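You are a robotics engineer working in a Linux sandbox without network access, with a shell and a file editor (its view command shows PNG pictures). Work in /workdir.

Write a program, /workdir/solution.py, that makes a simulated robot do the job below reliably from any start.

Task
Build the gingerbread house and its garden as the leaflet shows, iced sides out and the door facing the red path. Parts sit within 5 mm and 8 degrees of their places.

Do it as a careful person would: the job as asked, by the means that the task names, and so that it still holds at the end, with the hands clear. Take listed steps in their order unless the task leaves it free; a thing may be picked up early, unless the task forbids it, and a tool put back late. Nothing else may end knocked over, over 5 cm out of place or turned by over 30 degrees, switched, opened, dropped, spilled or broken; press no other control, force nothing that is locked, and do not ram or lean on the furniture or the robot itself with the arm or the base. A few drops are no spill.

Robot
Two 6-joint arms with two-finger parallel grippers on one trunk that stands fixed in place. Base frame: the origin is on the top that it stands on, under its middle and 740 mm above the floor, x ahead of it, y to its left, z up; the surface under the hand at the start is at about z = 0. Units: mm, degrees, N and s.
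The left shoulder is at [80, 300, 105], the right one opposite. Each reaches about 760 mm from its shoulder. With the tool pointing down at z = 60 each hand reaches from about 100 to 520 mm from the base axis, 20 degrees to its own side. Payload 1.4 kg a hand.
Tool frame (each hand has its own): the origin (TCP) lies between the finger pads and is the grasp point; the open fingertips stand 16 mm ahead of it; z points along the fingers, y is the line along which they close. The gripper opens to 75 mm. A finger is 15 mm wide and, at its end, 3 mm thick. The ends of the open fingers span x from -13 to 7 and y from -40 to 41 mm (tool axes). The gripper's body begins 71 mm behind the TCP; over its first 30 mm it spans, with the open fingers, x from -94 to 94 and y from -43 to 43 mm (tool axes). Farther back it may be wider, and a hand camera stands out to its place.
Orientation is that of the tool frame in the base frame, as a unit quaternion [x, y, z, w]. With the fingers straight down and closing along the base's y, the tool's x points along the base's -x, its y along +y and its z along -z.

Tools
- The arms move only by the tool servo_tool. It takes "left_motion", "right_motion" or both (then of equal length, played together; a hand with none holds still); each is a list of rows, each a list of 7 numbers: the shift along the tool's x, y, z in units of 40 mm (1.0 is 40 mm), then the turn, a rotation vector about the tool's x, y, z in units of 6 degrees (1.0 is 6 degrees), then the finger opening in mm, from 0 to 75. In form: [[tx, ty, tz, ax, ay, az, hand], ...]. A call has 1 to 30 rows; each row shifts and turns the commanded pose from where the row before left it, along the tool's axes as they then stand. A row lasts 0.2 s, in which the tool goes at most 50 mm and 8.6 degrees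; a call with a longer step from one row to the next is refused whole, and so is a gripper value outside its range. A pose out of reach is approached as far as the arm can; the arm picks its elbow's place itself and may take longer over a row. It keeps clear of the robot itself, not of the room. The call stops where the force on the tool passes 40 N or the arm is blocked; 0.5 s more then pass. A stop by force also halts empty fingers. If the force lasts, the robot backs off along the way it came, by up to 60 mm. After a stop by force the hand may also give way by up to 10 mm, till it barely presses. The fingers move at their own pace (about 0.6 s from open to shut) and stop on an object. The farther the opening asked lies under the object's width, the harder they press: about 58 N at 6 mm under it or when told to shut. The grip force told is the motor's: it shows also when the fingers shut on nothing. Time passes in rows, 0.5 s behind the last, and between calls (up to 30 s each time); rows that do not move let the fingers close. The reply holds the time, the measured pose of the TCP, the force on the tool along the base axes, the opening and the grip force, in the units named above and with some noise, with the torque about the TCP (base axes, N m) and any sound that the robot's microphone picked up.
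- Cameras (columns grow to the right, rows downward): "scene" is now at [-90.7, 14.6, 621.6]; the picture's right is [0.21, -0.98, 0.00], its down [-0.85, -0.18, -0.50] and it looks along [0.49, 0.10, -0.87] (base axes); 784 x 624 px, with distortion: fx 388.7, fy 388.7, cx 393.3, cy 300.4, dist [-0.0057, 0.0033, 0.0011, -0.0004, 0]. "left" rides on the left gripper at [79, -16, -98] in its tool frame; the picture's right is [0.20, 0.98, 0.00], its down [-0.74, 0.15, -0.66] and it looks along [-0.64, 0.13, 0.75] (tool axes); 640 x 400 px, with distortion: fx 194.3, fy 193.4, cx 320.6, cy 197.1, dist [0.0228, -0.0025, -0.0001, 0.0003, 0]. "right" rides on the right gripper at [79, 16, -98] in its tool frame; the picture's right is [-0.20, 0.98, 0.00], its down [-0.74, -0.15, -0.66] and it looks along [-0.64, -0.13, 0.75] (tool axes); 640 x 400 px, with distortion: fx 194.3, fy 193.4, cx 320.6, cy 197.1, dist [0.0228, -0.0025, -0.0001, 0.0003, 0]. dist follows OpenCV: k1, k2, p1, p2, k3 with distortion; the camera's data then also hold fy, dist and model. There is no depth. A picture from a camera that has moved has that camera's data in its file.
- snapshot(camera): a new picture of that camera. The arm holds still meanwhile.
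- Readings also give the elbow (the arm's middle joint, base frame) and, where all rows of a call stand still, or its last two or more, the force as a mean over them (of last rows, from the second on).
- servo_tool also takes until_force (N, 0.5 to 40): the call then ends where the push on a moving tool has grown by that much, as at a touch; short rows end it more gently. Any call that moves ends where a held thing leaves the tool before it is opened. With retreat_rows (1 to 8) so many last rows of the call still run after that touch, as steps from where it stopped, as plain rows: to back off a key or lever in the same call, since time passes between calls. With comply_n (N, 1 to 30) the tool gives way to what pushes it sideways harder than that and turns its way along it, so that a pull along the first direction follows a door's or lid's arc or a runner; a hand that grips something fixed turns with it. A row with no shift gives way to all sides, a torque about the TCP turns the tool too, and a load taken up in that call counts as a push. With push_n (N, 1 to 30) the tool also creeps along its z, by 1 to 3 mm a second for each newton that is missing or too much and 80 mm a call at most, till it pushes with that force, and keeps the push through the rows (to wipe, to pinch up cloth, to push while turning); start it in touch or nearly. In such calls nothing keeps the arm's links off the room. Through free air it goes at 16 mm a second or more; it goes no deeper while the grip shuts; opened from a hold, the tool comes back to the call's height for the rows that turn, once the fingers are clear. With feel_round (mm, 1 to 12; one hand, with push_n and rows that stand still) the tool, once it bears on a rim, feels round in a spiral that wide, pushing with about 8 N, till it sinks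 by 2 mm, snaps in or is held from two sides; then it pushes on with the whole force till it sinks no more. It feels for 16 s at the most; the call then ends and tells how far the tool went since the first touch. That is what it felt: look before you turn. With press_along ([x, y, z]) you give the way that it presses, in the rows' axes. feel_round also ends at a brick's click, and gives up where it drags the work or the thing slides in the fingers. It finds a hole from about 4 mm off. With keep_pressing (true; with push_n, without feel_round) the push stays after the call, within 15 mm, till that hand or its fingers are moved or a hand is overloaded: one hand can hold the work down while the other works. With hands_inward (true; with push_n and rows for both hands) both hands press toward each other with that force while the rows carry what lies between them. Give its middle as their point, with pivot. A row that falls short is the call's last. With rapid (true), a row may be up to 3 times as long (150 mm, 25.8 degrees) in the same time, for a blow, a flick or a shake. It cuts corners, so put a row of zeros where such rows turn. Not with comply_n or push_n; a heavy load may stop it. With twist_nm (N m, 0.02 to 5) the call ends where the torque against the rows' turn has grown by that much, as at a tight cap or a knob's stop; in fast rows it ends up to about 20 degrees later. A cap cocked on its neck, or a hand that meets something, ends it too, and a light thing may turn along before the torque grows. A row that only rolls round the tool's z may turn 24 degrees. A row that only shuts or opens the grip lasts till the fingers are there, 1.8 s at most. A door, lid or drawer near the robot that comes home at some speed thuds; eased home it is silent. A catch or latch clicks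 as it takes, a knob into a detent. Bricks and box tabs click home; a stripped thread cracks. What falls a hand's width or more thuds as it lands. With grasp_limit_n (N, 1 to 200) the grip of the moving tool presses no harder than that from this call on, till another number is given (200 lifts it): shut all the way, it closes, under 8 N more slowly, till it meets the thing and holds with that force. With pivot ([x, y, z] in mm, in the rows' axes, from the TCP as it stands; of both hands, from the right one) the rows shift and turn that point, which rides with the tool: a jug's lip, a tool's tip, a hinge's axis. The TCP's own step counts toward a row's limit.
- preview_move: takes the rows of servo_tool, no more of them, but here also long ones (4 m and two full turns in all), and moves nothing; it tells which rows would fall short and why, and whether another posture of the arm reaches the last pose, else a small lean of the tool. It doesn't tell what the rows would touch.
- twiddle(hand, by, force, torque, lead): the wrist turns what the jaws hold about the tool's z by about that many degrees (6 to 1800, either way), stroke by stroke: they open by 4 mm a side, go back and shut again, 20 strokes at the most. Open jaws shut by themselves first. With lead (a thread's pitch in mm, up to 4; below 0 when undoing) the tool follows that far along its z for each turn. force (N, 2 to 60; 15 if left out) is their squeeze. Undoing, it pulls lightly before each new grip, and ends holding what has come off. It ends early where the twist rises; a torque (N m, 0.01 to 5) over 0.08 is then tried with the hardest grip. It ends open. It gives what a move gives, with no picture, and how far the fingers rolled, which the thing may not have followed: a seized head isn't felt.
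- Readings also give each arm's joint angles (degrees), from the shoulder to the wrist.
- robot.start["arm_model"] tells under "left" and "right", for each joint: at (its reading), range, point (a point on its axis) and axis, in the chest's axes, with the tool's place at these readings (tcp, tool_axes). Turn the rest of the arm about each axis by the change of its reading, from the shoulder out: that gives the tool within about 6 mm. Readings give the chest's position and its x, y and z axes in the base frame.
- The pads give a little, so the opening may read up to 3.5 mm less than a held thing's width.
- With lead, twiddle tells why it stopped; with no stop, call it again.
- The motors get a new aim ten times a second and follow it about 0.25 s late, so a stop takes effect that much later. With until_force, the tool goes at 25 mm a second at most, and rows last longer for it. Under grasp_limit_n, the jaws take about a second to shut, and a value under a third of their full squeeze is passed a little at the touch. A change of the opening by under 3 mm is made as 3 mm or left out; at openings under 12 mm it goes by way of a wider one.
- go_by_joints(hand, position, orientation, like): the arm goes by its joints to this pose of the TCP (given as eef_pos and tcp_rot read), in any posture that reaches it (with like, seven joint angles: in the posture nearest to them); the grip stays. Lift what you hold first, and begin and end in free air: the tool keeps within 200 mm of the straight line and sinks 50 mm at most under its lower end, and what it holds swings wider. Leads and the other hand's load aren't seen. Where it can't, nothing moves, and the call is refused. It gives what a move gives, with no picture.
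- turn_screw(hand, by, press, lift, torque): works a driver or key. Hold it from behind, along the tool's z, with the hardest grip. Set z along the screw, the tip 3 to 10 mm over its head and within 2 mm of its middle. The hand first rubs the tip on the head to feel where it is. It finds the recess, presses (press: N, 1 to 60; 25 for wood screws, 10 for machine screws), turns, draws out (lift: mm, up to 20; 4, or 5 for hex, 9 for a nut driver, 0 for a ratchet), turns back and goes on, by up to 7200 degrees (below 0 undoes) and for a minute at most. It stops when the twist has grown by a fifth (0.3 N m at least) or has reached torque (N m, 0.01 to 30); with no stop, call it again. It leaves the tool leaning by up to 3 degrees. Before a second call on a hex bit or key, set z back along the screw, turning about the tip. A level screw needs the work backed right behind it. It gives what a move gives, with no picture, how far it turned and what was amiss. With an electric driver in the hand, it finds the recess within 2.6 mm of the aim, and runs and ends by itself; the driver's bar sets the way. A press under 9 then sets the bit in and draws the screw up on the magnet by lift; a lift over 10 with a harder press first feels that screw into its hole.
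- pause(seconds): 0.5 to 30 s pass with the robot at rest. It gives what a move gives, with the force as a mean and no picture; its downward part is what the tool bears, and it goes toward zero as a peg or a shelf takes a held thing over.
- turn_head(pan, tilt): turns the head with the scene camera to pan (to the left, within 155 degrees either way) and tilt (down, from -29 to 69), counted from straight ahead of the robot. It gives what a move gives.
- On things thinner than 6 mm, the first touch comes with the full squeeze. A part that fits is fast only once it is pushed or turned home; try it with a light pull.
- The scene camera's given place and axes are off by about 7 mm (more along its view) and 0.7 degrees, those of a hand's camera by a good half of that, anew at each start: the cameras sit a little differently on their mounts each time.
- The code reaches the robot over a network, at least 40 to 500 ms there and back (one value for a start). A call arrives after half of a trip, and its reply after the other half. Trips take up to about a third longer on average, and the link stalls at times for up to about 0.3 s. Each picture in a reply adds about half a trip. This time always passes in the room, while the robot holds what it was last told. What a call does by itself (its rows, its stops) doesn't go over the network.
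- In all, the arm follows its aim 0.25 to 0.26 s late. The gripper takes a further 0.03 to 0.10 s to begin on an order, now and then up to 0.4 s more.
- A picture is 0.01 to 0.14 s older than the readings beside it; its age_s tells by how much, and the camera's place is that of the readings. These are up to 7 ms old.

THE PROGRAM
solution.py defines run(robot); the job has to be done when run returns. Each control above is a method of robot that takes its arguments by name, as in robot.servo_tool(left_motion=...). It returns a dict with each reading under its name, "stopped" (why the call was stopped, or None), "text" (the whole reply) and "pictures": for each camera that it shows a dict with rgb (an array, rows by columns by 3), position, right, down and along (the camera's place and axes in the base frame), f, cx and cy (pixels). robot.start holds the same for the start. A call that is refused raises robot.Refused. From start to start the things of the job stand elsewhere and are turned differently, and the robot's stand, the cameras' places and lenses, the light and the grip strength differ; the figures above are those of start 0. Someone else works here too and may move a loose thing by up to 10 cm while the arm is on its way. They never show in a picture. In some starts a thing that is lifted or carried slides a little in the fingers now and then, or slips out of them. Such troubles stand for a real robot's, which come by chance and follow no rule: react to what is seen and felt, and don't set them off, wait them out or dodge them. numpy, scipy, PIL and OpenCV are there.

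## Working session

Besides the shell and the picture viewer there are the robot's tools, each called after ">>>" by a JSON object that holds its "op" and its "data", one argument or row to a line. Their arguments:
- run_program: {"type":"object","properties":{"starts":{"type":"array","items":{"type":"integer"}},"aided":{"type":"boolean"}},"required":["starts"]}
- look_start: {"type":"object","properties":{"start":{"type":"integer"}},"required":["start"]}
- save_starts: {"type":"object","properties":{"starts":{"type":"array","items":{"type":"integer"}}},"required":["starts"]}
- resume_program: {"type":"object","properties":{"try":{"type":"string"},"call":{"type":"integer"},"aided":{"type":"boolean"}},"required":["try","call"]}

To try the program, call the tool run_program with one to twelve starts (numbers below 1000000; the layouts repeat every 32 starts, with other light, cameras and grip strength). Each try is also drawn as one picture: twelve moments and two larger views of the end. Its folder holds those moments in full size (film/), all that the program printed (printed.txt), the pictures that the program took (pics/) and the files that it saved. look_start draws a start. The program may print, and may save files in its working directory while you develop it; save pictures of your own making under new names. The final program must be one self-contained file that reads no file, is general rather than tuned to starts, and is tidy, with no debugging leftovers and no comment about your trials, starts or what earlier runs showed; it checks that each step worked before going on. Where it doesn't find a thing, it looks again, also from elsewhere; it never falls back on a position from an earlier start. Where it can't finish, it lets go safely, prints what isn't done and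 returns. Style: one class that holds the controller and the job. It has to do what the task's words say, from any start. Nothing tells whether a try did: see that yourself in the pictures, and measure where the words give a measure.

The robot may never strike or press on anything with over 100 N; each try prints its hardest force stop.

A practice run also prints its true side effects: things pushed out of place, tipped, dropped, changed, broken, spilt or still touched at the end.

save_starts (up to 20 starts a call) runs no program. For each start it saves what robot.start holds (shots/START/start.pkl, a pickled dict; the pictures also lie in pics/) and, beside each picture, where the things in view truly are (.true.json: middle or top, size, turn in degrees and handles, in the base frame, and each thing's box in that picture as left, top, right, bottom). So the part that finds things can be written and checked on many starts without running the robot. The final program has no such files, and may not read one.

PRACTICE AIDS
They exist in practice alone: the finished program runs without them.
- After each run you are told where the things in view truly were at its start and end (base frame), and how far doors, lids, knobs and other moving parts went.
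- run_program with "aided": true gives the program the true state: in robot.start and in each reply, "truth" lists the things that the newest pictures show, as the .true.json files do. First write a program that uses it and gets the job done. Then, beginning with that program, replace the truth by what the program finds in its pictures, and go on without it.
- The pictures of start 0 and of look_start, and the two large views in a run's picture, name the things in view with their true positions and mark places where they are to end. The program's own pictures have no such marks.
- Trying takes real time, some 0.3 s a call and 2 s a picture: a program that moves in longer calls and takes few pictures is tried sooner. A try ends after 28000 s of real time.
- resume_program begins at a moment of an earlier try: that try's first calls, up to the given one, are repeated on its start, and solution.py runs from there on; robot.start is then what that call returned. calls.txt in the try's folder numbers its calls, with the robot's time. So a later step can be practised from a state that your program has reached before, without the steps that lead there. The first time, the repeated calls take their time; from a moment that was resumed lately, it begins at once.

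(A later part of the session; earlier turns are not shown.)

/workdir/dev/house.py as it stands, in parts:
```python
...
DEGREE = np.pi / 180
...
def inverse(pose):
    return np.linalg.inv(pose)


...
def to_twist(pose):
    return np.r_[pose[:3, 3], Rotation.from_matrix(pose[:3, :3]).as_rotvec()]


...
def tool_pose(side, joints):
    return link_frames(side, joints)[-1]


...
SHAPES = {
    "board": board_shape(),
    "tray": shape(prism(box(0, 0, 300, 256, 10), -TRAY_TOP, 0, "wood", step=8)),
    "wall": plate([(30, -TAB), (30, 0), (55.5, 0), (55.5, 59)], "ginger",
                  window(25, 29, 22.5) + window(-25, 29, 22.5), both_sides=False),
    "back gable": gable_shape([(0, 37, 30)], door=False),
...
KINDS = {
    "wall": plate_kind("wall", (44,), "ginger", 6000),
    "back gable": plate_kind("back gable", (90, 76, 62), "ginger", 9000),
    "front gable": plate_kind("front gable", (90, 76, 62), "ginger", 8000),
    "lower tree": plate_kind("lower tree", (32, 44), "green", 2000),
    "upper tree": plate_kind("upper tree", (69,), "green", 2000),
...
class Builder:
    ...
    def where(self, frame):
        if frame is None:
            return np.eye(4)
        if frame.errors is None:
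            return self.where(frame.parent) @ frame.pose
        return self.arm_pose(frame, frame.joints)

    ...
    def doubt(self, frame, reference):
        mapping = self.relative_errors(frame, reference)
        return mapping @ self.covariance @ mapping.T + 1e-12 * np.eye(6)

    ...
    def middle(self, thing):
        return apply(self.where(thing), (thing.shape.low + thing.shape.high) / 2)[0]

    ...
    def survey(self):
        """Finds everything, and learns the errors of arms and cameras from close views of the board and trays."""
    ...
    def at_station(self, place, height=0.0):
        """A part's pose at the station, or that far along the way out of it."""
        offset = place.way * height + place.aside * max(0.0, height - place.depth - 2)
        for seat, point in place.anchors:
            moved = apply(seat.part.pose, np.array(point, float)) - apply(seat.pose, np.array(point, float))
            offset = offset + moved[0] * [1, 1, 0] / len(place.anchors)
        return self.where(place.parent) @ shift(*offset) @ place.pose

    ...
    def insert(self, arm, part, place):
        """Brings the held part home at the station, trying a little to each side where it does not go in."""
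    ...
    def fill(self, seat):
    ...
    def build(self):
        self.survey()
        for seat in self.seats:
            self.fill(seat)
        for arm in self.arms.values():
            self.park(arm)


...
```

```bash
cd /workdir; cat src/7_motion.py src/8_plan.py src/9_job.py
```

```text
    # ------------------------------------------------------------ moving

    def read(self, reply):
        for hand, arm in self.arms.items():
            self.track_arm(arm, read_joints(hand, reply))
            arm.width = reply[hand + "_gripper_width"]

    def play(self, arm, path, **options):
        """Commands the joint angles of the path, one row each."""
        arm.parked = False
        for start in range(0, len(path), 30):
            piece = path[start:start + 30]
            poses = tool_pose(arm.side, np.vstack([arm.command, piece]))
            rows = [[*map(float, to_twist(step) / ROW_UNITS), float(arm.opening)] for step in inverse(poses[:-1]) @ poses[1:]]
            reply = self.robot.servo_tool(**{arm.name + "_motion": rows}, **options)
            self.read(reply)
            arm.command = piece[-1]
            stop = reply["stopped"] or ("out of reach" in reply["text"] and "a pose was out of reach")
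            if stop:
                arm.command, arm.trust = arm.joints, 0.0
            if arm.held and arm.width < 2.5:
                self.lose(arm)
            if stop:
                raise Trouble(f"the {arm.name} arm stopped: {stop}")

    def shaken(self, path, amplitudes):
        """The path with a dither that frees the joints from their friction."""
        return path + np.outer(amplitudes * (-1.0) ** np.arange(len(path)), DITHER)

    def settle(self, arm, lead=(), amplitude=1.7):
        """Plays the lead, and lets the arm come to rest where it is told to be. That also shows where the robot
        takes its command to be, which is otherwise only summed up from the rows."""
        goal = lead[-1] if len(lead) else arm.command
        self.play(arm, np.array([*lead, *self.shaken(np.tile(goal, (9, 1)), np.linspace(amplitude, 0, 9))]))
        arm.command = arm.command + (1 - arm.trust) * (arm.joints - arm.command)
        arm.trust = 0.5

    def glide(self, arm, pose, step=7.0, amplitude=1.2, touching=False):
        """Takes the tool along a straight line to the pose, with a dither that dies away at the end."""
        start = self.arm_pose(arm, arm.command)
        twist = to_twist(inverse(start) @ pose)
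        count = int(max(length(twist[:3]) / step, length(twist[3:]) / (2 * DEGREE))) + 1
        path = np.array([self.aim(arm, start @ from_twist(share * twist)) for share in np.arange(1, count + 1) / count])
        if joint_room(path).min() < 0.5:
            raise Trouble(f"the {arm.name} arm cannot reach that far")
        lead = self.shaken(path, np.full(count, amplitude))
        self.play(arm, np.vstack([lead, self.shaken(np.tile(path[-1], (6, 1)), np.linspace(amplitude, 0, 6) * (-1) ** count)]))

    def obstacles(self, *ignored):
        held = [arm.held for arm in self.arms.values()]
        things = [thing for thing in self.known() if not any(thing is other for other in [*ignored, *held])]
        return self.surroundings + [(thing.shape, self.where(thing)) for thing in things]

    def clearance(self, balls, obstacles, robot=np.vstack([POLE_BALLS, BASE_BALLS]), most=45.0, table=True):
        """The least gap, up to a limit, between each set of balls and the table, the obstacles and the robot."""
        centres, radii = balls[..., :3].reshape(-1, 3), balls[..., 3].ravel()
        gaps = np.minimum(centres[:, 2] - radii, most) if table else np.full(len(radii), most)
        low, high = centres - (radii + most)[:, None], centres + (radii + most)[:, None]
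        floor, roof = low.min(0), high.max(0)
        for form, pose in obstacles:
            hull = apply(pose, form.hull)
            if (hull.min(0) < roof).all() and (hull.max(0) > floor).all():
                near = np.flatnonzero(((low < hull.max(0)) & (high > hull.min(0))).all(1))
                gaps[near] = np.minimum(gaps[near], surface_distance(form, apply(inverse(pose), centres[near])) - radii[near])
        for *centre, radius in robot[((robot[:, :3] + robot[:, 3:] > floor) & (robot[:, :3] - robot[:, 3:] < roof)).all(1)]:
            near = np.flatnonzero((low[:, 2] < centre[2] + radius) & (np.abs(centres[:, 1] - centre[1]) < radius + 2 * most))
            gaps[near] = np.minimum(gaps[near], length(centres[near] - centre) - radius - radii[near])
        return gaps.reshape(balls.shape[:-1]).min(-1)

    def arm_clearance(self, arm, joints):
        """The room around the arm and what it holds at each of these joint readings."""
        joints = joints + self.joint_error(arm, joints.mean(0))
        balls = hand_balls(arm.side, arm.width if arm.held else max(arm.width, arm.opening))
        if arm.held:
            hull = apply(arm.jaws.pose @ arm.held.pose, arm.held.shape.hull)
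            balls = np.vstack([balls, np.c_[hull, np.zeros(len(hull))]])
        tools = from_twist(arm.errors[24:]) @ tool_pose(arm.side, joints)
        balls = np.concatenate([carried(tools, balls), link_balls(arm.side, joints)[:, 4:]], 1)
        other = next(other for other in self.arms.values() if other is not arm)
        robot = [POLE_BALLS, BASE_BALLS, link_balls(other.side, other.joints), carried(self.where(other), HAND_BOUNDS)]
        return self.clearance(balls, self.obstacles(), np.vstack(robot))

    def leg(self, arm, start, goal, ends):
        """Closely spaced joint readings from start to goal, the room at each, and a cost that grows with tightness.
        Less room will do near the ends of the whole way, given as (tool position, room there)."""
        distance = length((goal - start) * JOINT_REACH)
        path = np.linspace(start, goal, int(distance / 14) + 2)
        gaps, tips = self.arm_clearance(arm, path), tool_pose(arm.side, path)[:, :3, 3]
        needed = np.min([np.minimum(min(0.6 * gap, gap - 2) + 0.04 * length(tips - tip), 14) for tip, gap in ends], 0)
        tightness = np.mean((np.maximum(30 - gaps, 0) / 8) ** 2)
        return Record(path=path, gaps=gaps, cost=30 + distance * (1 + tightness) if (gaps > needed).all() else np.inf)

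    def raised(self, arm, joints):
        """Postures with the tool higher up."""
        pose = tool_pose(arm.side, joints)
        lifted = solve_joints(arm.side, shift(0, 0, np.array([25, 55, 90, 140])) @ pose)
        backed = solve_joints(arm.side, pose @ shift(0, 0, np.array([-35, -80])))
        leaned = joints + [(0, -s, e, p, 0, 0) for s, e, p in ((5, 1, 0), (10, 4, 2), (17, 7, 0), (28, 14, 0))]
        return np.vstack([lifted, backed, leaned])

    def route(self, arm, goal):
        """A clear way through joint space: the cheapest chain of legs over raised and random postures."""
        nodes = np.array([arm.command, goal])
        ends = list(zip(tool_pose(arm.side, nodes)[:, :3, 3], self.arm_clearance(arm, nodes)))
        extra, legs = np.vstack([self.raised(arm, joints) for joints in nodes]), {}
        for _ in range(5):
            extra = extra[joint_room(extra) > 2]
            if len(extra):
                nodes = np.vstack([nodes, extra[self.arm_clearance(arm, extra) > min(ends[0][1], ends[1][1], 14) - 1]])
            guesses = cdist(nodes * JOINT_REACH, nodes * JOINT_REACH) + 30
            for trial in range(70):
                costs = guesses * (1 + 0.15 * trial)
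                for pair, leg in legs.items():
                    costs[pair] = leg.cost
                before, chain = dijkstra(costs, indices=0, return_predecessors=True)[1], [1]
                while chain[0] > 0:
                    chain.insert(0, before[chain[0]])
                if chain[0] < 0:
                    break
                untried = [pair for pair in zip(chain, chain[1:]) if pair not in legs]
                if not untried:
                    return [legs[pair] for pair in zip(chain, chain[1:])]
                for pair in untried:
                    legs[pair] = self.leg(arm, *nodes[list(pair)], ends)
            extra = nodes[self.random.integers(len(nodes), size=30)]
            extra = extra + self.random.normal((0, -6, 2, 0, 0, 0), 10, (30, 6)) * self.random.uniform(0.2, 1.3, (30, 1))
        raise Trouble(f"no clear way for the {arm.name} arm")

    def travel(self, arm, goal, settle=False):
        """Goes to the joint readings by a clear way; where there is little room, slowly and with dither."""
        rows = []
        for leg in self.route(arm, goal):
            poses = tool_pose(arm.side, leg.path)
            steps = inverse(poses[:-1]) @ poses[1:]
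            sweeps = Rotation.from_matrix(steps[:, :3, :3]).magnitude() / DEGREE
            gaps = np.minimum(leg.gaps[1:], leg.gaps[:-1])
            times = np.maximum(length(steps[:, :3, 3]) / np.clip(gaps, 8, 42), sweeps / np.clip(gaps / 4, 2.5, 7.5))
            clock = np.r_[0, np.cumsum(times + 1e-6)]
            ticks = np.linspace(0, clock[-1], int(clock[-1]) + 2)[1:]
            rows += list(np.transpose([np.interp(ticks, clock, column) for column in np.c_[leg.path, leg.gaps].T]))
        rows = np.array(rows)
        path = np.vstack([self.shaken(rows[:-1, :6], 1.1 * (rows[:-1, 6] < 13)), goal])
        if settle:
            self.settle(arm, path)
        else:
            self.play(arm, path)

    def park(self, arm):
        if not arm.parked:
            self.travel(arm, PARK * [arm.side, 1, 1, 1, 1, 1])
            arm.parked = True

    def make_room(self, arm):
        for other in self.arms.values():
            if other is not arm:
                self.park(other)

    # ------------------------------------------------------------ choosing grasps and stations

    def at_station(self, place, height=0.0):
        """A part's pose at the station, or that far along the way out of it."""
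        offset = place.way * height + place.aside * max(0.0, height - place.depth - 2)
        for seat, point in place.anchors:
            moved = apply(seat.part.pose, np.array(point, float)) - apply(seat.pose, np.array(point, float))
            offset = offset + moved[0] * [1, 1, 0] / len(place.anchors)
        return self.where(place.parent) @ shift(*offset) @ place.pose

    def departure(self, part):
        """The station that a part is at, as it truly stands or lies there."""
        origin, world = part.station or station(None, None), self.where(part)
        axes = world[:3, :3].T @ self.where(origin.parent)[:3, :3]
        level = np.degrees(np.arctan2(world[2, 1], world[2, 0])) if len(part.kind.turns) > 2 else 0
        return station(part, spin("z", level), origin.depth, axes @ origin.way, axes @ origin.aside)

    def withdrawn(self, arm, part, place, tools):
        """Where the open hand comes from and goes to, for these tool poses on the part at the station: with the
        fingertips clear of the part, and tilted between its jaws as far as the joints need it."""
        pose = self.at_station(place)
        way = self.where(place.parent)[:3, :3] @ place.way
        rise = (apply(pose, part.shape.hull) @ way).max() - tools[..., :3, 3] @ way + 28
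        options = np.array([shift(*np.multiply.outer(way, rise)) @ tools @ spin("y", tilt) for tilt in (0, 12, -12, 25, -25)])
        rooms = np.minimum(self.room(arm, options), 9)
        return np.take_along_axis(options, rooms.argmax(0)[None, ..., None, None], 0)[0]

    def room(self, arm, tools):
        return joint_room(solve_joints(arm.side, tools) - self.joint_error(arm, JOINT_MIDDLE))

    def grasp_costs(self, arm, part, place, holds, spare=SPARE_OPENING):
        """How awkward each grasp (columns) is with the part in each of its turns (rows) at the station."""
        holds_at = part.kind.turns[:, None] @ np.array([grasp.pose for grasp in holds])
        tools = self.at_station(place) @ holds_at
        usable = (tools[..., 2, 2] < -0.3) & (np.abs(tools[..., 2, 1]) < (0.8 if place.depth else 0.35))
        usable[usable] = self.room(arm, tools[usable]) > LEAST_ROOM
        tools, widths = tools[usable], np.broadcast_to([grasp.width for grasp in holds], usable.shape)[usable]
        stages = np.array([tools, self.at_station(place, place.depth + HOVER) @ holds_at[usable],
                           self.withdrawn(arm, part, place, tools)])
        room = self.room(arm, stages).min(0)
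        gaps = np.where(room > LEAST_ROOM, 8.0, 0)
        itself = [(part.shape, self.at_station(place))]
        for width, (stage, also) in itertools.product(np.unique(widths), zip(stages, (itself, [], []))):
            hand = hand_balls(arm.side, min(width + spare, 75))
            hand[:, 3] += 0.04 * length(hand[:, :3] - 16 * UP)
            chosen = (gaps > 0.5) & (widths == width)
            if chosen.any():
                wrist = link_balls(arm.side, solve_joints(arm.side, stage[chosen]))[:, 7:]
                balls = np.concatenate([carried(stage[chosen], hand), wrist], 1)
                gaps[chosen] = np.minimum(gaps[chosen], self.clearance(balls, self.obstacles(part) + also, most=8.0))
        reach = length(tools[:, :2, 3] - [60, 300 * arm.side])
        awkward = 10 / np.maximum(gaps, 0.1) + 14 / np.maximum(room - 1, 0.1) + (reach / 520) ** 4 + 2 * (1 + tools[:, 2, 2])
        costs = np.full(usable.shape, np.inf)
        costs[usable] = np.where(gaps > 0.5, awkward, np.inf)
        return costs + [grasp.cost for grasp in holds]

    def resting_places(self, part, count):
        """Free places on the table or a tray where the part can be laid down."""
        hull, board = part.shape.hull[::3], self.where(self.board)
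        spots = np.c_[self.random.uniform(90, 420, 1500), self.random.uniform(-330, 480, 1500), np.zeros(1500)]
        spots[:, 2] = self.ground(spots)
        rests = np.array(part.kind.rests)[self.random.integers(len(part.kind.rests), size=1500)]
        poses = shift(*spots.T) @ spin("z", self.random.uniform(0, 360, 1500)) @ rests
        points = apply(poses, hull)
        wider = points + 10 * unit((points - spots[:, None]) * [1, 1, 0])
        good = (self.ground(wider) == spots[:, 2:]).all(1) & (spots[:, 2] != board[2, 3])
        good &= spots[:, 1] < self.where(self.trays["rack"])[1, 3] + 130
        poses, points = poses[good], points[good]
        tops = [self.board, *self.trays.values()]
        balls = np.concatenate([points, np.zeros(points.shape[:2] + (1,))], -1)
        gaps = self.clearance(balls, self.obstacles(part, *tops), table=False)
        chosen = np.flatnonzero(gaps > 14)[:count]
        return [station(None, poses[k], toll=6 + 60 / gaps[k] + 2 * (poses[k, 2, 3] > TRAY_TOP)) for k in chosen]

    def lodgings(self, part, seat):
        """Other empty seats that the part can stand in for a while."""
        forms = LODGINGS.get(part.name, (part.name,))
        seats = [other for other in self.seats if other is not seat and other.form in forms and not other.part
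                 and all(carrier.part for carrier, _ in other.anchors)]
        turns = FLIPS if len(part.kind.turns) == 1 else FLIPS[:1]
        return [Record(**{**vars(other), "pose": other.pose @ turn, "toll": 9.0}) for other in seats for turn in turns]

    def plan(self, part, seat, direct=True):
        """The arm, grasp and stations for the next move of the part toward its seat, with as few regrasps as will do.
        The stations come with the cost that is still to go from there."""
        holds, arms = part.kind.grasps, list(self.arms.values())

        def costs_at(place):
            return np.concatenate([self.grasp_costs(arm, part, place, holds) for arm in arms], 1)

        origin = self.departure(part)
        taking = costs_at(origin)
        places, costs = [seat], [costs_at(seat).min(0)]
        if not direct or (taking.min(0) + costs[0]).min() > 17:
            standing = part.name != "roof" and len(part.kind.turns) <= 2
            places += self.lodgings(part, seat) if standing else self.resting_places(part, 50)
            costs += [costs_at(place).min(0) for place in places[1:]]
        costs, to_go = np.array(costs), np.r_[0, np.full(len(places) - 1, np.inf)]
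        for _ in range(3):
            holding = (costs + to_go[:, None]).min(0)
            to_go[1:] = (costs[1:] + holding).min(1) + [place.toll for place in places[1:]]
        if not direct:
            to_go = np.r_[np.inf, np.minimum(to_go[1:], 99)]
        totals = taking + (costs + to_go[:, None]).min(0)
        if not np.isfinite(totals.min()):
            raise Trouble(f"no way to take the {part.name} to its place")
        turn, choice = np.unravel_index(np.argmin(totals), totals.shape)
        self.attach(part, part.parent, origin.pose @ part.kind.turns[turn])
        order = np.argsort(np.minimum(costs[:, choice], 1e3) + to_go)[:8]
        return arms[choice // len(holds)], holds[choice % len(holds)], [(places[k], to_go[k]) for k in order], totals.min()

    # ------------------------------------------------------------ handling a part

    def lose(self, arm):
        part, arm.held = arm.held, None
        self.attach(part, None)
        part.found, part.station, arm.opening = False, None, 30.0
        raise Trouble(f"the {part.name} slipped out of the {arm.name} hand")

    def grip(self, arm, opening):
        arm.opening = opening
        self.play(arm, np.array([arm.command]), grasp_limit_n=GRIP_FORCE)

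    def pick(self, arm, part, grasp):
        """Takes the part and lifts it clear."""
        place = self.departure(part)
        place.pose = np.eye(4)
        self.make_room(arm)
        arm.opening = min(grasp.width + SPARE_OPENING, 75)
        self.travel(arm, self.aim(arm, self.withdrawn(arm, part, place, self.where(part) @ grasp.pose)), settle=True)
        if self.look(arm.camera, part) is False:
            part.found = False
            raise Trouble(f"the {part.name} is not where it was")
        self.glide(arm, self.where(part) @ grasp.pose)
        self.look(arm.camera, part)
        if mismatch(self.where(arm), self.where(part) @ grasp.pose)[0] > 0.9:
            self.glide(arm, self.where(part) @ grasp.pose)
        start = self.arm_pose(arm, arm.command)
        back = self.withdrawn(arm, part, place, start)
        free, high = (self.at_station(place, place.depth + h) @ inverse(self.where(part)) @ start for h in (3, HOVER))
        self.grip(arm, 0.0)
        if not -4.5 < arm.width - grasp.width < 2.5:
            self.grip(arm, min(grasp.width + SPARE_OPENING, 75))
            self.glide(arm, back)
            part.looks = 0
            raise Trouble(f"the fingers missed the {part.name}")
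        self.take(arm, part, grasp)
        if place.aside.any():
            self.glide(arm, free, step=4)
        self.glide(arm, high, step=4)

    def take(self, arm, part, grasp):
        """Notes that the part is in the jaws, which have centred it."""
        if part.parent:
            self.loosen(part.parent, ON_TABLE)
        if part.station:
            part.station.part = None
        arm.held = part
        self.attach(part, arm.jaws)
        self.loosen(part, turned(spread((0.25, 1.5, 0.25), (2, 0.4, 2)), shift(0, 0, -8) @ part.pose))
        part.slack = turned(9 * IN_JAWS, shift(0, 0, -8) @ part.pose)
        across = part.pose[1, :3]
        slopes = np.c_[np.tile(across, (len(grasp.pinch), 1)), np.cross(grasp.pinch, across)]
        self.constrain(part, arm.jaws, slopes, apply(part.pose, grasp.pinch)[:, 1], 0.08)

    def tool_for(self, arm, pose):
        """The tool's pose that gives the held part this one."""
        return pose @ inverse(arm.jaws.pose @ arm.held.pose)

    def height_over(self, part, place):
        way = self.where(place.parent)[:3, :3] @ place.way
        return (self.where(part)[:3, 3] - self.at_station(place)[:3, 3]) @ way

    def choose_station(self, arm, part, options):
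        """The best of the stations for the part as it truly sits in the jaws; its axes are renamed to suit."""
        hold = [Record(pose=inverse(arm.jaws.pose @ part.pose), width=arm.width, cost=0)]
        costs = np.array([self.grasp_costs(arm, part, place, hold, 12)[:, 0] + to_go for place, to_go in options])
        if not np.isfinite(costs.min()):
            raise Trouble(f"the {part.name} cannot be put down as it is held")
        choice, turn = np.unravel_index(np.argmin(costs), costs.shape)
        part.slack = turned(part.slack, inverse(part.kind.turns[turn]))
        self.attach(part, arm.jaws, inverse(part.kind.turns[turn]))
        return options[choice][0]

    def insert(self, arm, part, place):
        """Brings the held part home at the station, trying a little to each side where it does not go in."""
        carriers = [place.parent] + [seat.part for seat, _ in place.anchors]
        self.travel(arm, self.aim(arm, self.tool_for(arm, self.at_station(place, place.depth + HOVER))), settle=True)
        self.look(arm.camera, *carriers, part)
        for nudge in NUDGES if place.depth else NUDGES[:1]:
            self.glide(arm, self.tool_for(arm, self.at_station(place, place.depth + 5)))
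            self.look(arm.camera, *carriers, part)
            if not place.depth:
                break
            beside = shift(*nudge, 0)
            self.glide(arm, self.tool_for(arm, self.at_station(place, place.depth + 2) @ beside), amplitude=1.0)
            self.glide(arm, self.tool_for(arm, self.at_station(place, place.depth - 6) @ beside), step=1.5, amplitude=1.0)
            self.loosen(place.parent, ON_TABLE / 4)
            if self.height_over(part, place) < place.depth - 3.5:
                break
        else:
            raise Trouble(f"the {part.name} does not go in")
        self.glide(arm, self.tool_for(arm, self.at_station(place, 0.5)), step=2 + place.depth / 20, amplitude=1.0)
        self.look(arm.camera, *carriers, part)

    def release(self, arm, part, place):
        """Lets go of the part, draws back and looks at it."""
        back = self.withdrawn(arm, part, place, self.arm_pose(arm, arm.command))
        seated = place.parent is not None
        self.attach(part, place.parent)
        if seated:
            self.reset(part, place.parent, inverse(self.where(place.parent)) @ self.at_station(place), IN_SLOT)
        else:
            self.loosen(part, spread(2, 4))
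        arm.held, part.station, place.part, part.looks = None, place, part, 0
        part.slack = spread(3, 5)
        self.grip(arm, min(arm.width + 14, 75))
        self.glide(arm, back)
        if self.look(arm.camera, place.parent, part) is False:
            print("not seen after release", part.name)

    def move_part(self, part, seat, direct=True):
        """One pick and place that brings the part to its seat, or nearer to it."""
        if not part.found:
            self.search([part])
        if part.parent is None:
            self.inspect(part)
        arm, grasp, options, _ = self.plan(part, seat, direct)
        self.pick(arm, part, grasp)
        self.look(arm.camera, part)
        place = self.choose_station(arm, part, options)
        self.insert(arm, part, place)
        self.release(arm, part, place)

    # ------------------------------------------------------------ the job

    def is_placed(self, part):
        return any(seat.part is part for seat in self.seats)

    def over_board(self, part):
        local = apply(inverse(self.where(self.board)) @ self.where(part), part.shape.hull)
        return part.found and part.parent is None and (np.abs(local[:, :2]) < self.board.shape.high[:2] - 5).all(1).any()

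    def fill(self, seat):
        for _ in range(6):
            spare = [part for part in self.parts if part.name == seat.form and not self.is_placed(part)]
            part = max(spare, key=lambda part: (part.parent is self.board, self.middle(part)[1]))
            blocking = [other for other in self.parts if other is not part and self.over_board(other)]
            if blocking:
                goal = [other for other in self.seats if other.form == blocking[0].name][-1]
                self.move_part(blocking[0], station(self.board, goal.pose, goal.depth, goal.way), direct=False)
            else:
                self.move_part(part, seat)
            if seat.part:
                return

    def build(self):
        self.survey()
        for seat in self.seats:
            self.fill(seat)
        for arm in self.arms.values():
            self.park(arm)


def run(robot):
    Builder(robot).build()
```

```bash
cd /workdir; cat dev/mk.py dev/ed.py dev/t7.py dev/par.sh dev/viz.py; cat solution.py | head -60
```

```text
import glob
def build(skip=()):
    s=''.join(open(f).read() for f in sorted(glob.glob('/workdir/src/[0-9]*.py')) if not any(k in f for k in skip))
    open('/workdir/dev/house.py','w').write(s)
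if __name__=='__main__': build()
import os; os.chdir('/workdir')
def sub(p,a,b,cnt=1):
    s=open(p).read(); assert a in s,(p,a); open(p,'w').write(s.replace(a,b) if cnt==0 else s.replace(a,b,cnt))
def between(p,a,b,new):
    s=open(p).read(); i=s.index(a); j=s.index(b,i) if b else len(s); open(p,'w').write(s[:i]+new+s[j:])
G,SH,V,PA,F,FI,M,PL,J=['src/%s.py'%n for n in '1_geometry 2_shapes 3_vision 4_parts 5_filter 6_find 7_motion 8_plan 9_job'.split()]
import mk; mk.build()
from viz import *
import json,sys,traceback
L=pickle.load(open('layouts.pkl','rb'))
class Fake:
    def __init__(s,st): s.start=st; s.rows=0; s.calls=0
class Sim(Builder):
    def play(s,arm,path,**k):
        P=tool_pose(arm.side,np.vstack([arm.command,path])); S=inverse(P[:-1])@P[1:]
        assert length(S[:,:3,3]).max()<50 and Rotation.from_matrix(S[:,:3,:3]).magnitude().max()<8.6*DEGREE,(length(S[:,:3,3]).max(),Rotation.from_matrix(S[:,:3,:3]).magnitude().max()/DEGREE)
        arm.parked=False; arm.command=arm.joints=path[-1]; s.robot.rows+=len(path); s.robot.calls+=1
        arm.width=arm.opening or s.gw
    def route(s,arm,goal):
        s.dbg=(arm.command.round(),goal.round(),s.arm_clearance(arm,np.array([arm.command,goal])),arm.held and arm.held.name); r=super().route(arm,goal); s.dbg=''; return r
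    def look(s,*a): return True
    def inspect(s,p): pass
    def plan(s,part,seat,direct=True):
        t=time.time(); r=super().plan(part,seat,direct); s.gw=r[1].width; s.info=(r[0].name[0],r[3],time.time()-t); return r
    def take(s,arm,part,g):
        s.t0=np.degrees(np.arccos(-s.where(arm)[2,2]*.99999)); super().take(arm,part,g)
    def release(s,arm,part,place):
        s.line+='%s:%s%.0f(%.0f>%.0f)%s '%(part.name.replace(' ','')[:7],*s.info[:2],s.t0,np.degrees(np.arccos(-s.where(arm)[2,2]*.99999)),'' if any(place is x for x in s.seats) else '~'+getattr(place,'name','T')[:7]); s.pt+=s.info[2]
        super().release(arm,part,place)
def make(s):
    st=pickle.load(open(f'../shots/{s}/start.pkl','rb')); b=Sim(Fake(st)); T=L[s]; b.line=''; b.pt=0
    def flat(W,z): return shift(W[0,3],W[1,3],z)@spin('z',to_twist(W)[5]/DEGREE)
    for t,(n,W,f) in zip(b.things,T): b.reset(t,None,flat(W,18 if n=='board' else 16),ON_TABLE); t.found=True
    for name,tray in b.trays.items():
        tray.shape=SHAPES['tray']
        for form,pose in STOCK[name]:
            p=b.add_part(form); p.found,p.station=True,station(tray,pose,TAB); b.reset(p,tray,pose,IN_SLOT)
    b.surroundings=[(SHAPES[form],b.where(b.trays['tray'])@pose) for form,pose in SURROUNDINGS.items()]
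    for n,W,f in T[-5:]:
        p=b.add_part(n)
        if not f: W=b.resting_places(p,1)[0].pose
        H=apply(W,p.shape.hull); W=shift(0,0,-(H[:,2]-b.ground(H)).min())@W
        b.reset(p,None,W,ON_TABLE); p.found=True
    for a in b.arms.values(): b.glide(a,shift(-15,0,45)@b.where(a)@spin('y',-15))
    return b
if __name__=='__main__':
  for s in map(int,sys.argv[1:]):
    b=make(s); t0=time.time()
    for seat in b.seats:
        try: b.fill(seat)
        except Trouble as e:
            b.line+='\n  !!%s: %s %s\n'%(seat.name,e,getattr(b,'dbg',''))
            p=[p for p in b.parts if p.name==seat.form and not b.is_placed(p)][0]
            for a in b.arms.values(): p=a.held or p; a.held=None; a.command=a.joints=PARK*[a.side,1,1,1,1,1]
            b.reset(p,b.board,seat.pose,IN_SLOT); seat.part=p; p.station=seat
    print(s,b.line,'\n  rows',b.robot.rows,'calls',b.robot.calls,'time %.0f plan %.0f'%(time.time()-t0,b.pt),flush=True)
#!/bin/bash
# par.sh script "args1" "args2"
export OMP_NUM_THREADS=1 OPENBLAS_NUM_THREADS=1
cd /workdir/dev; (python $1 $2 > a.txt 2>&1 &  sleep 1; python $1 $3 > b.txt 2>&1; wait); cat a.txt b.txt
from house import *
from lib import sheet
import pickle, time
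np.set_printoptions(precision=2,suppress=True,linewidth=170)
def dots(view,pose,res):
    return project(view,apply(pose@from_twist(res.twist),res.edges['point'])),res.hits,res.edges['kind']
def draw(rgb,D,s=2,crop=None,flip=False,gamma=.8):
    im=cv2.resize(np.asarray(rgb,np.uint8),None,fx=s,fy=s,interpolation=cv2.INTER_CUBIC); im=(255*(im/255)**gamma).astype(np.uint8)
    for px,hits,kind in D:
        for p,h,k in zip(px,hits,kind):
            c=((0,255,0) if k==0 else (0,255,255) if k==1 else (0,0,255)) if h>.45 else (255,0,255); x,y=np.round((p+.5)*s-.5).astype(int); im[max(y-1,0):y+1,max(x-1,0):x+1]=c
    if crop: x0,y0,x1,y1=crop; im=im[int(y0*s):int(y1*s),int(x0*s):int(x1*s)]
    return im[::-1,::-1] if flip else im
import sys; sys.path.insert(0,'/workdir/dev')
from cal2 import *
import time
np.set_printoptions(precision=2,suppress=True,linewidth=170)
def run(robot):
    b=B2(robot); rng=np.random.default_rng(1); t0=time.time()
    b.line('left',tool([370,300,165],0,20)); b.line('left',tool([330,330,210],10,35))
    b.line('right',tool([170,-540,190],-58,25)); b.J('right',tool([300,-330,200],0,30))
    # how near may the hands come
    for tl,gap in ((45,40),(65,30)):
        b.J('left',tool([330,60,200],-90,tl),6); b.J('right',tool([330,-80,200],90,tl),6)
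        A=b.cmd['right']; Ts=[up(A,[0,5.*k,0]) for k in range(1,31)]
        r=robot.preview_move(right_motion=b.rows('right',Ts,6)); print(tl,r['text'][:600])
        b.Ln('right',tool([330,60-gap,200],90,tl),step=8); print(b.last['left_eef_pos'],b.last['right_eef_pos']); b.snap('scene','near'); b.snap('right','near')
        b.Ln('right',tool([330,-80,200],90,tl))
    b.J('right',tool([250,-400,220],0,30)); b.J('left',tool([330,200,210],-10,35))
    h='left'
    for name,(x,y,z),(px,py),F in (('wall',(419,76,60),(315,-55),12),('gable',(426,266,105),(262,-240),25)):
        G=tool([x-2,y-1,z],-2,25); b.J(h,up(G,80),30); b.Ln(h,up(G,35)); b.settle(h); b.snap(h,(name,'pre')); b.Ln(h,G,step=10); b.settle(h); b.snap(h,(name,'at'))
        b.grip(h,0,grasp_limit_n=F); b.snap(h,(name,'shut')); b.Ln(h,up(G,25),step=5); b.snap(h,(name,'lift')); b.Ln(h,up(G,70)); print(name,b.last[h+'_gripper_width'],b.last[h+'_grip_force'])
        if name=='gable': b.J(h,tool([330,260,200],-20,30)); b.J(h,tool([280,50,220],-40,35))
        P=pose(rot('z',-50),[px,py+60*(name=='gable'),21])@pose(rot('x',-12))@pose(None,[0,0,z-5])@tool([0,0,0],0,35)@pose(rot('y',0))
        P=pose(rot('z',-50),[px,py+60*(name=='gable'),21])@pose(rot('x',-15))@pose(None,[0,0,z-5])@tool([0,0,0],0,25)
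        b.J(h,up(P,22)); b.snap(h,(name,'over')); b.snap('scene',(name,'over')); b.Ln(h,P,step=10); b.grip(h,60); b.Ln(h,up(P,[-30,30,70])); b.snap('scene',name)
        b.J(h,tool([300,150,200],-20,30))
    b.J(h,tool([300,330,210],0,35)); h='right'
    for c in ((290,-70,140),(300,-150,150),(260,-120,170),(330,-100,170)):
        for k in range(2):
            s,T=lookat(h,np.array(c)+rng.normal(size=3)*10,[c[0]+15,c[1]+15,20],rng,1000,60)
            b.J(h,T,75); b.snap(h,'flat')
    b.save(); print(time.time()-t0)
```

View /workdir/start0/pics/000_scene.png

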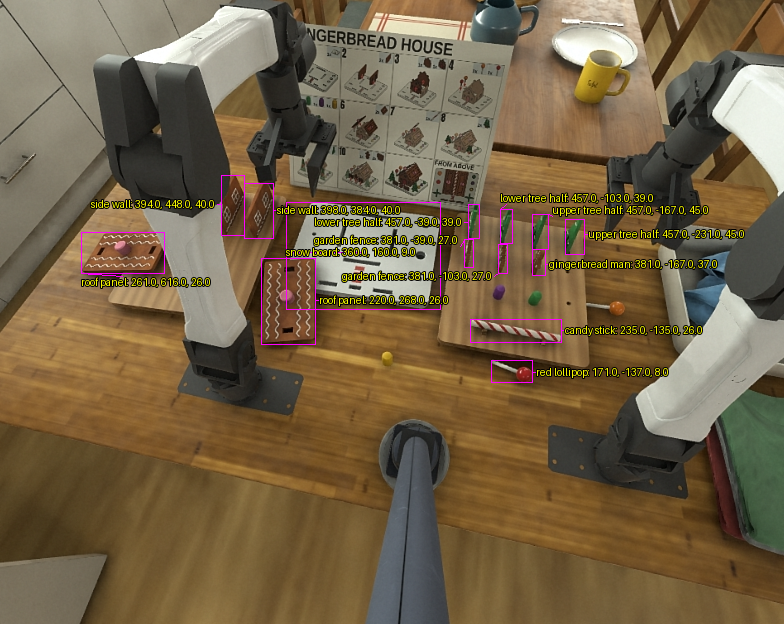

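```bash
cd /workdir; cat > dev/spy.py <<'EOF'
"""Dev wrapper: logs calls, pictures and filter states."""
import os, sys, time, pickle, io, json, traceback, gzip
sys.path.insert(0,'/workdir/dev')
import house
from house import *
np.set_printoptions(precision=1,suppress=True,linewidth=200)
SHARED={}
for n,s in SHAPES.items(): SHARED['S'+n]=s
for n,k in KINDS.items(): SHARED['K'+n]=k
IDS={id(v):k for k,v in SHARED.items()}
class P(pickle.Pickler):
    def persistent_id(s,o): return IDS.get(id(o))
class U(pickle.Unpickler):
    def persistent_load(s,k): return SHARED[k]
def dump(o,path):
    with gzip.open(path,'wb',compresslevel=1) as f: P(f).dump(o)
def load(path):
    with gzip.open(path,'rb') as f: return U(f).load()
def state(b): return {k:v for k,v in vars(b).items() if k not in('robot','dir','log')}
def restore(path,cls=Builder):
    b=cls.__new__(cls); vars(b).update(load(path)); return b
class Spy:
    def __init__(s,robot,d): s.r=robot; s.n=0; s.d=d; s.start=robot.start; s.Refused=robot.Refused; s.t=robot.start.get('t',0); s.truth=None; s.f=open(d+'/calls.pkl','wb'); s.last=None
    def __getattr__(s,name):
        f=getattr(s.r,name)
        def call(**k):
            r=f(**k); s.n+=1; s.t=r.get('t',s.t); s.truth=r.get('truth') or s.truth
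            if name!='snapshot': s.last=r
            pickle.dump((s.n,name,k,{a:v for a,v in r.items() if a not in('pictures',)}),s.f); s.f.flush()
            if name=='snapshot': dump(r['pictures'][k['camera']],'%s/p%04d.gz'%(s.d,s.n))
            if 'sound' in r.get('text','') or 'thud' in r.get('text','') or 'crack' in r.get('text',''): print(s.n,'TEXT',[l for l in r['text'].split('\n') if 'sound' in l or 'thud' in l or 'crack' in l])
            return r
        return call
def tw(T):
    t=to_twist(T); return np.r_[t[:3],t[3:]/DEGREE]
class Dev(Builder):
    def say(s,*a):
        line=' '.join(map(str,('%d t%.0f'%(s.robot.n,s.robot.t),)+a)); print(line,flush=True); s.log.write(line+'\n'); s.log.flush()
    def note(s,*a):
        s.log.write(' '.join(map(str,('   %d'%s.robot.n,)+a))+'\n'); s.log.flush()
    def take_view(s,camera):
        dump(state(s),'%s/s%04d.gz'%(s.dir,s.robot.n+1)); return super().take_view(camera)
    def observe(s,view,thing):
        a=s.where(thing); c=s.where(view.camera); s._q=[]; r=super().observe(view,thing)
        d=tw(inverse(inverse(c)@a)@inverse(s.where(view.camera))@s.where(thing))
        s.note('see',view.camera.name,thing.name,r,s._q,'d',d,'sd',np.sqrt(np.diag(s.doubt(thing,view.camera)))/np.r_[1,1,1,[DEGREE]*3]); return r
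    def fit(s,view,thing,slack=0.0):
        r=super().fit(view,thing,slack)
        if r and hasattr(s,'_q') and len(s._q)<3: s._q.append('n%d q%.2f e%.0f'%(len(r.edges),r.quality,r.evidence))
        return r
    def play(s,arm,path,**k):
        try: return super().play(arm,path,**k)
        finally:
            r=s.robot.last; e=tool_pose(arm.side,arm.joints)[:3,3]-tool_pose(arm.side,arm.command)[:3,3]
            s.note('play',sys._getframe(1).f_code.co_name,sys._getframe(2).f_code.co_name,arm.name,len(path),'at',s.where(arm)[:3,3],'lag',e,'F',np.array(r[arm.name+'_force']),'w',arm.width,r['stopped'] or '')
    def plan(s,part,seat,*a,**k):
        t=time.time(); r=super().plan(part,seat,*a,**k); s.say('plan',part.name,r[0].name,'cost %.1f'%r[3],'%.1fs'%(time.time()-t)); return r
    def move_part(s,part,*a,**k):
        dump(state(s),'%s/m%04d.gz'%(s.dir,s.robot.n)); s.say('MOVE',part.name,s.middle(part))
        try: return super().move_part(part,*a,**k)
        except Trouble as e: s.say('TROUBLE',e); raise
    def height_over(s,part,place):
        h=super().height_over(part,place); s.note('height %.1f of %.1f'%(h,place.depth),tw(inverse(s.at_station(place))@s.where(part))); return h
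    def release(s,arm,part,place):
        s.say('release',part.name,getattr(place,'name','table'),'err',tw(inverse(s.at_station(place))@s.where(part))); super().release(arm,part,place)
        s.say(' after',tw(inverse(s.at_station(place))@s.where(part)))
def go(robot,resume=None,cls=Dev,job=None):
    d='/workdir/logs/%s_%d'%(time.strftime('%d%H%M%S'),os.getpid()); os.makedirs(d); print('LOG',d); t0=time.time()
    spy=Spy(robot,d)
    if resume: b=restore(resume,cls); b.robot=spy; spy.n=int(resume[-7:-3])
    else: b=cls(spy)
    b.dir=d; b.log=open(d+'/log.txt','w')
    try: (job or (lambda b: b.build()))(b)
    except Exception: print(traceback.format_exc()[-900:]); b.log.write(traceback.format_exc())
    dump(state(b),d+'/end.gz'); b.say('END real %.0f cpu %.0f'%(time.time()-t0,time.process_time()))
EOF
cat > solution.py <<'EOF'
import sys; sys.path.insert(0,'/workdir/dev')
from spy import *
def run(robot):
    def job(b):
        b.survey()
        for seat in b.seats[:9]: b.fill(seat)
    go(robot,job=job)
EOF
cd dev; python mk.py; python -c "
from spy import *
import pickle
st=pickle.load(open('../shots/0/start.pkl','rb')); print(st.keys())
class R: start=st
b=Builder(R); dump(state(b),'/tmp/x.gz'); c=restore('/tmp/x.gz'); print(c.board.shape is SHAPES['board'])
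"; ls ../runs/012_start2; head -5 ../runs/012_start2/calls.txt
```

```text
dict_keys(['stopped', 'text', 't', 'left_eef_pos', 'left_tcp_rot', 'left_force', 'left_wrist_torque', 'left_gripper_width', 'left_grip_force', 'left_joint angles', 'left_elbow', 'right_eef_pos', 'right_tcp_rot', 'right_force', 'right_wrist_torque', 'right_gripper_width', 'right_grip_force', 'right_joint angles', 'right_elbow', 'chest position', 'chest axes', 'head pan, tilt', 'pictures', 'arm_model'])
True
calls.txt
film
film.png
log.pkl
pics
printed.txt
solution.py
1 1.5 s servo_tool
2 3.2 s servo_tool
3 6.2 s servo_tool
4 8.3 s servo_tool
5 12.0 s servo_tool
```

>>> {"op": "run_program", "data": {
  "starts": [4],
  "aided": true
}}

```text
start 4: the program ran to its end; ended at 407 s after 183 calls; force stops 0; side effects: none; picture: runs/013_start4/film.png
truly, at the start (base frame, mm): snow board middle [353.0, -136.0, 9.0], turned -90.0 degrees; front gable middle [402.0, 274.0, 68.0], turned -4.0 degrees; side wall middle [392.0, 147.0, 40.0], turned -4.0 degrees; roof panel middle [243.0, -95.0, 30.0], turned 76.0 degrees; lower tree half middle [457.0, -339.0, 39.0], turned 0.0 degrees; upper tree half middle [457.0, -467.0, 45.0], turned 0.0 degrees; garden fence middle [381.0, -339.0, 27.0], turned 0.0 degrees; back gable middle [397.0, 211.0, 68.0], turned -4.0 degrees; side wall middle [387.0, 84.0, 40.0], turned -4.0 degrees; roof panel middle [249.0, 255.0, 29.0], turned -94.0 degrees; lower tree half middle [457.0, -403.0, 39.0], turned 0.0 degrees; upper tree half middle [457.0, -531.0, 45.0], turned 0.0 degrees; garden fence middle [381.0, -403.0, 27.0], turned 0.0 degrees; gingerbread man middle [381.0, -467.0, 37.0], turned 0.0 degrees; candy stick middle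 [235.0, -435.0, 26.0], turned -90.0 degrees; red lollipop middle [343.0, -648.0, 8.0], turned 87.0 degrees
truly, at the end (base frame, mm): snow board middle [353.0, -136.0, 9.0], turned -90.0 degrees; front gable middle [321.0, -136.0, 70.0], turned -90.0 degrees; side wall middle [382.0, -84.0, 42.0], turned -180.0 degrees; roof panel middle [151.0, -55.0, 13.0], turned 75.0 degrees; lower tree half middle [457.0, -339.0, 39.0], turned 0.0 degrees; upper tree half middle [457.0, -467.0, 45.0], turned 0.0 degrees; garden fence middle [381.0, -339.0, 27.0], turned 0.0 degrees; back gable middle [440.0, -137.0, 70.0], turned 90.0 degrees; side wall middle [382.0, -188.0, 42.0], turned 0.0 degrees; roof panel middle [249.0, 255.0, 29.0], turned -95.0 degrees; lower tree half middle [457.0, -403.0, 39.0], turned 0.0 degrees; upper tree half middle [457.0, -531.0, 45.0], turned 0.0 degrees; garden fence middle [381.0, -403.0, 27.0], turned 0.0 degrees; gingerbread man middle [381.0, -467.0, 37.0], turned 0.0 degrees; candy stick middle [235.0, -435.0, 26.0], turned -90.0 degrees; red lollipop middle [343.0, -648.0, 8.0], turned 87.0 degrees
LOG /workdir/logs/30140446_3673
56 t113 MOVE wall [393.8 145.9  39.6]
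56 t113 plan wall left cost 18.3 0.1s
73 t152 release wall front gable err [-0.4  0.5  1.9 -0.2  0.  -0. ]
76 t157  after [ 0.1  0.3 -0.1  0.1 -0.1 -0.3]
76 t157 MOVE wall [ 324.6 -139.1   41.8]
76 t157 plan wall right cost 4.3 0.0s
94 t200 release wall left wall err [-0.2 -0.3  2.7  0.1  0.2  0.2]
97 t205  after [ 0.2 -0.2 -0.   0.   0.2  0. ]
97 t205 MOVE wall [388.5  81.9  39.9]
97 t205 plan wall right cost 5.3 0.0s
113 t238 release wall right wall err [ 1.1  0.1  1.3  0.  -0.2  0.1]
116 t243  after [ 0.8  0.4 -0.1 -0.4 -0.1  0.3]
116 t243 MOVE back gable [398.7 209.6  67.9]
116 t243 plan back gable left cost 24.3 0.1s
133 t282 release back gable front gable err [ 1.8  1.9  0.1 -0.  -0.  -0.1]
136 t287  after [ 0.1  1.1 -0.  -0.3  0.2 -0.1]
136 t287 MOVE back gable [ 324.3 -139.6   69.9]
136 t287 plan back gable right cost 10.0 0.0s
155 t339 release back gable back gable err [ 1.   1.2  1.5  0.3 -0.5  0. ]
158 t345  after [-0.3 -0.3 -0.   0.   0.1  0.2]
158 t345 MOVE front gable [403.1 273.7  68.3]
158 t345 plan front gable left cost 5.3 0.0s
175 t384 release front gable front gable err [ 1.2  1.6  0.7 -0.  -0.1 -0. ]
178 t389  after [ 0.1  0.6 -0.  -0.5  0.2 -0.3]
178 t389 MOVE orange lollipop [  81.  -138.1    7.1]
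183 t407 TROUBLE the right arm stopped: a pose was out of reach
_part
    try: return super().move_part(part,*a,**k)
                ~~~~~~~~~~~~~~~~~^^^^^^^^^^^^^
  File "/workdir/dev/house.py", line 1651, in move_part
    self.inspect(part)
    ~~~~~~~~~~~~^^^^^^
  File "/workdir/dev/house.py", line 1184, in inspect
    if not self.face(arm, part, (110, 190)):
           ~~~~~~~~~^^^^^^^^^^^^^^^^^^^^^^^
  File "/workdir/dev/house.py", line 1173, in face
    self.travel(arm, choices[np.argmax(merits)])
    ~~~~~~~~~~~^^^^^^^^^^^^^^^^^^^^^^^^^^^^^^^^^
  File "/workdir/dev/house.py", line 1413, in travel
    self.play(arm, path)
    ~~~~~~~~~^^^^^^^^^^^
  File "/workdir/dev/spy.py", line 52, in play
    try: return super().play(arm,path,**k)
                ~~~~~~~~~~~~^^^^^^^^^^^^^^
  File "/workdir/dev/house.py", line 1291, in play
    raise Trouble(f"the {arm.name} arm stopped: {stop}")
house.Trouble: the right arm stopped: a pose was out of reach

183 t407 END real 538 cpu 32
```

View /workdir/runs/013_start4/film.png

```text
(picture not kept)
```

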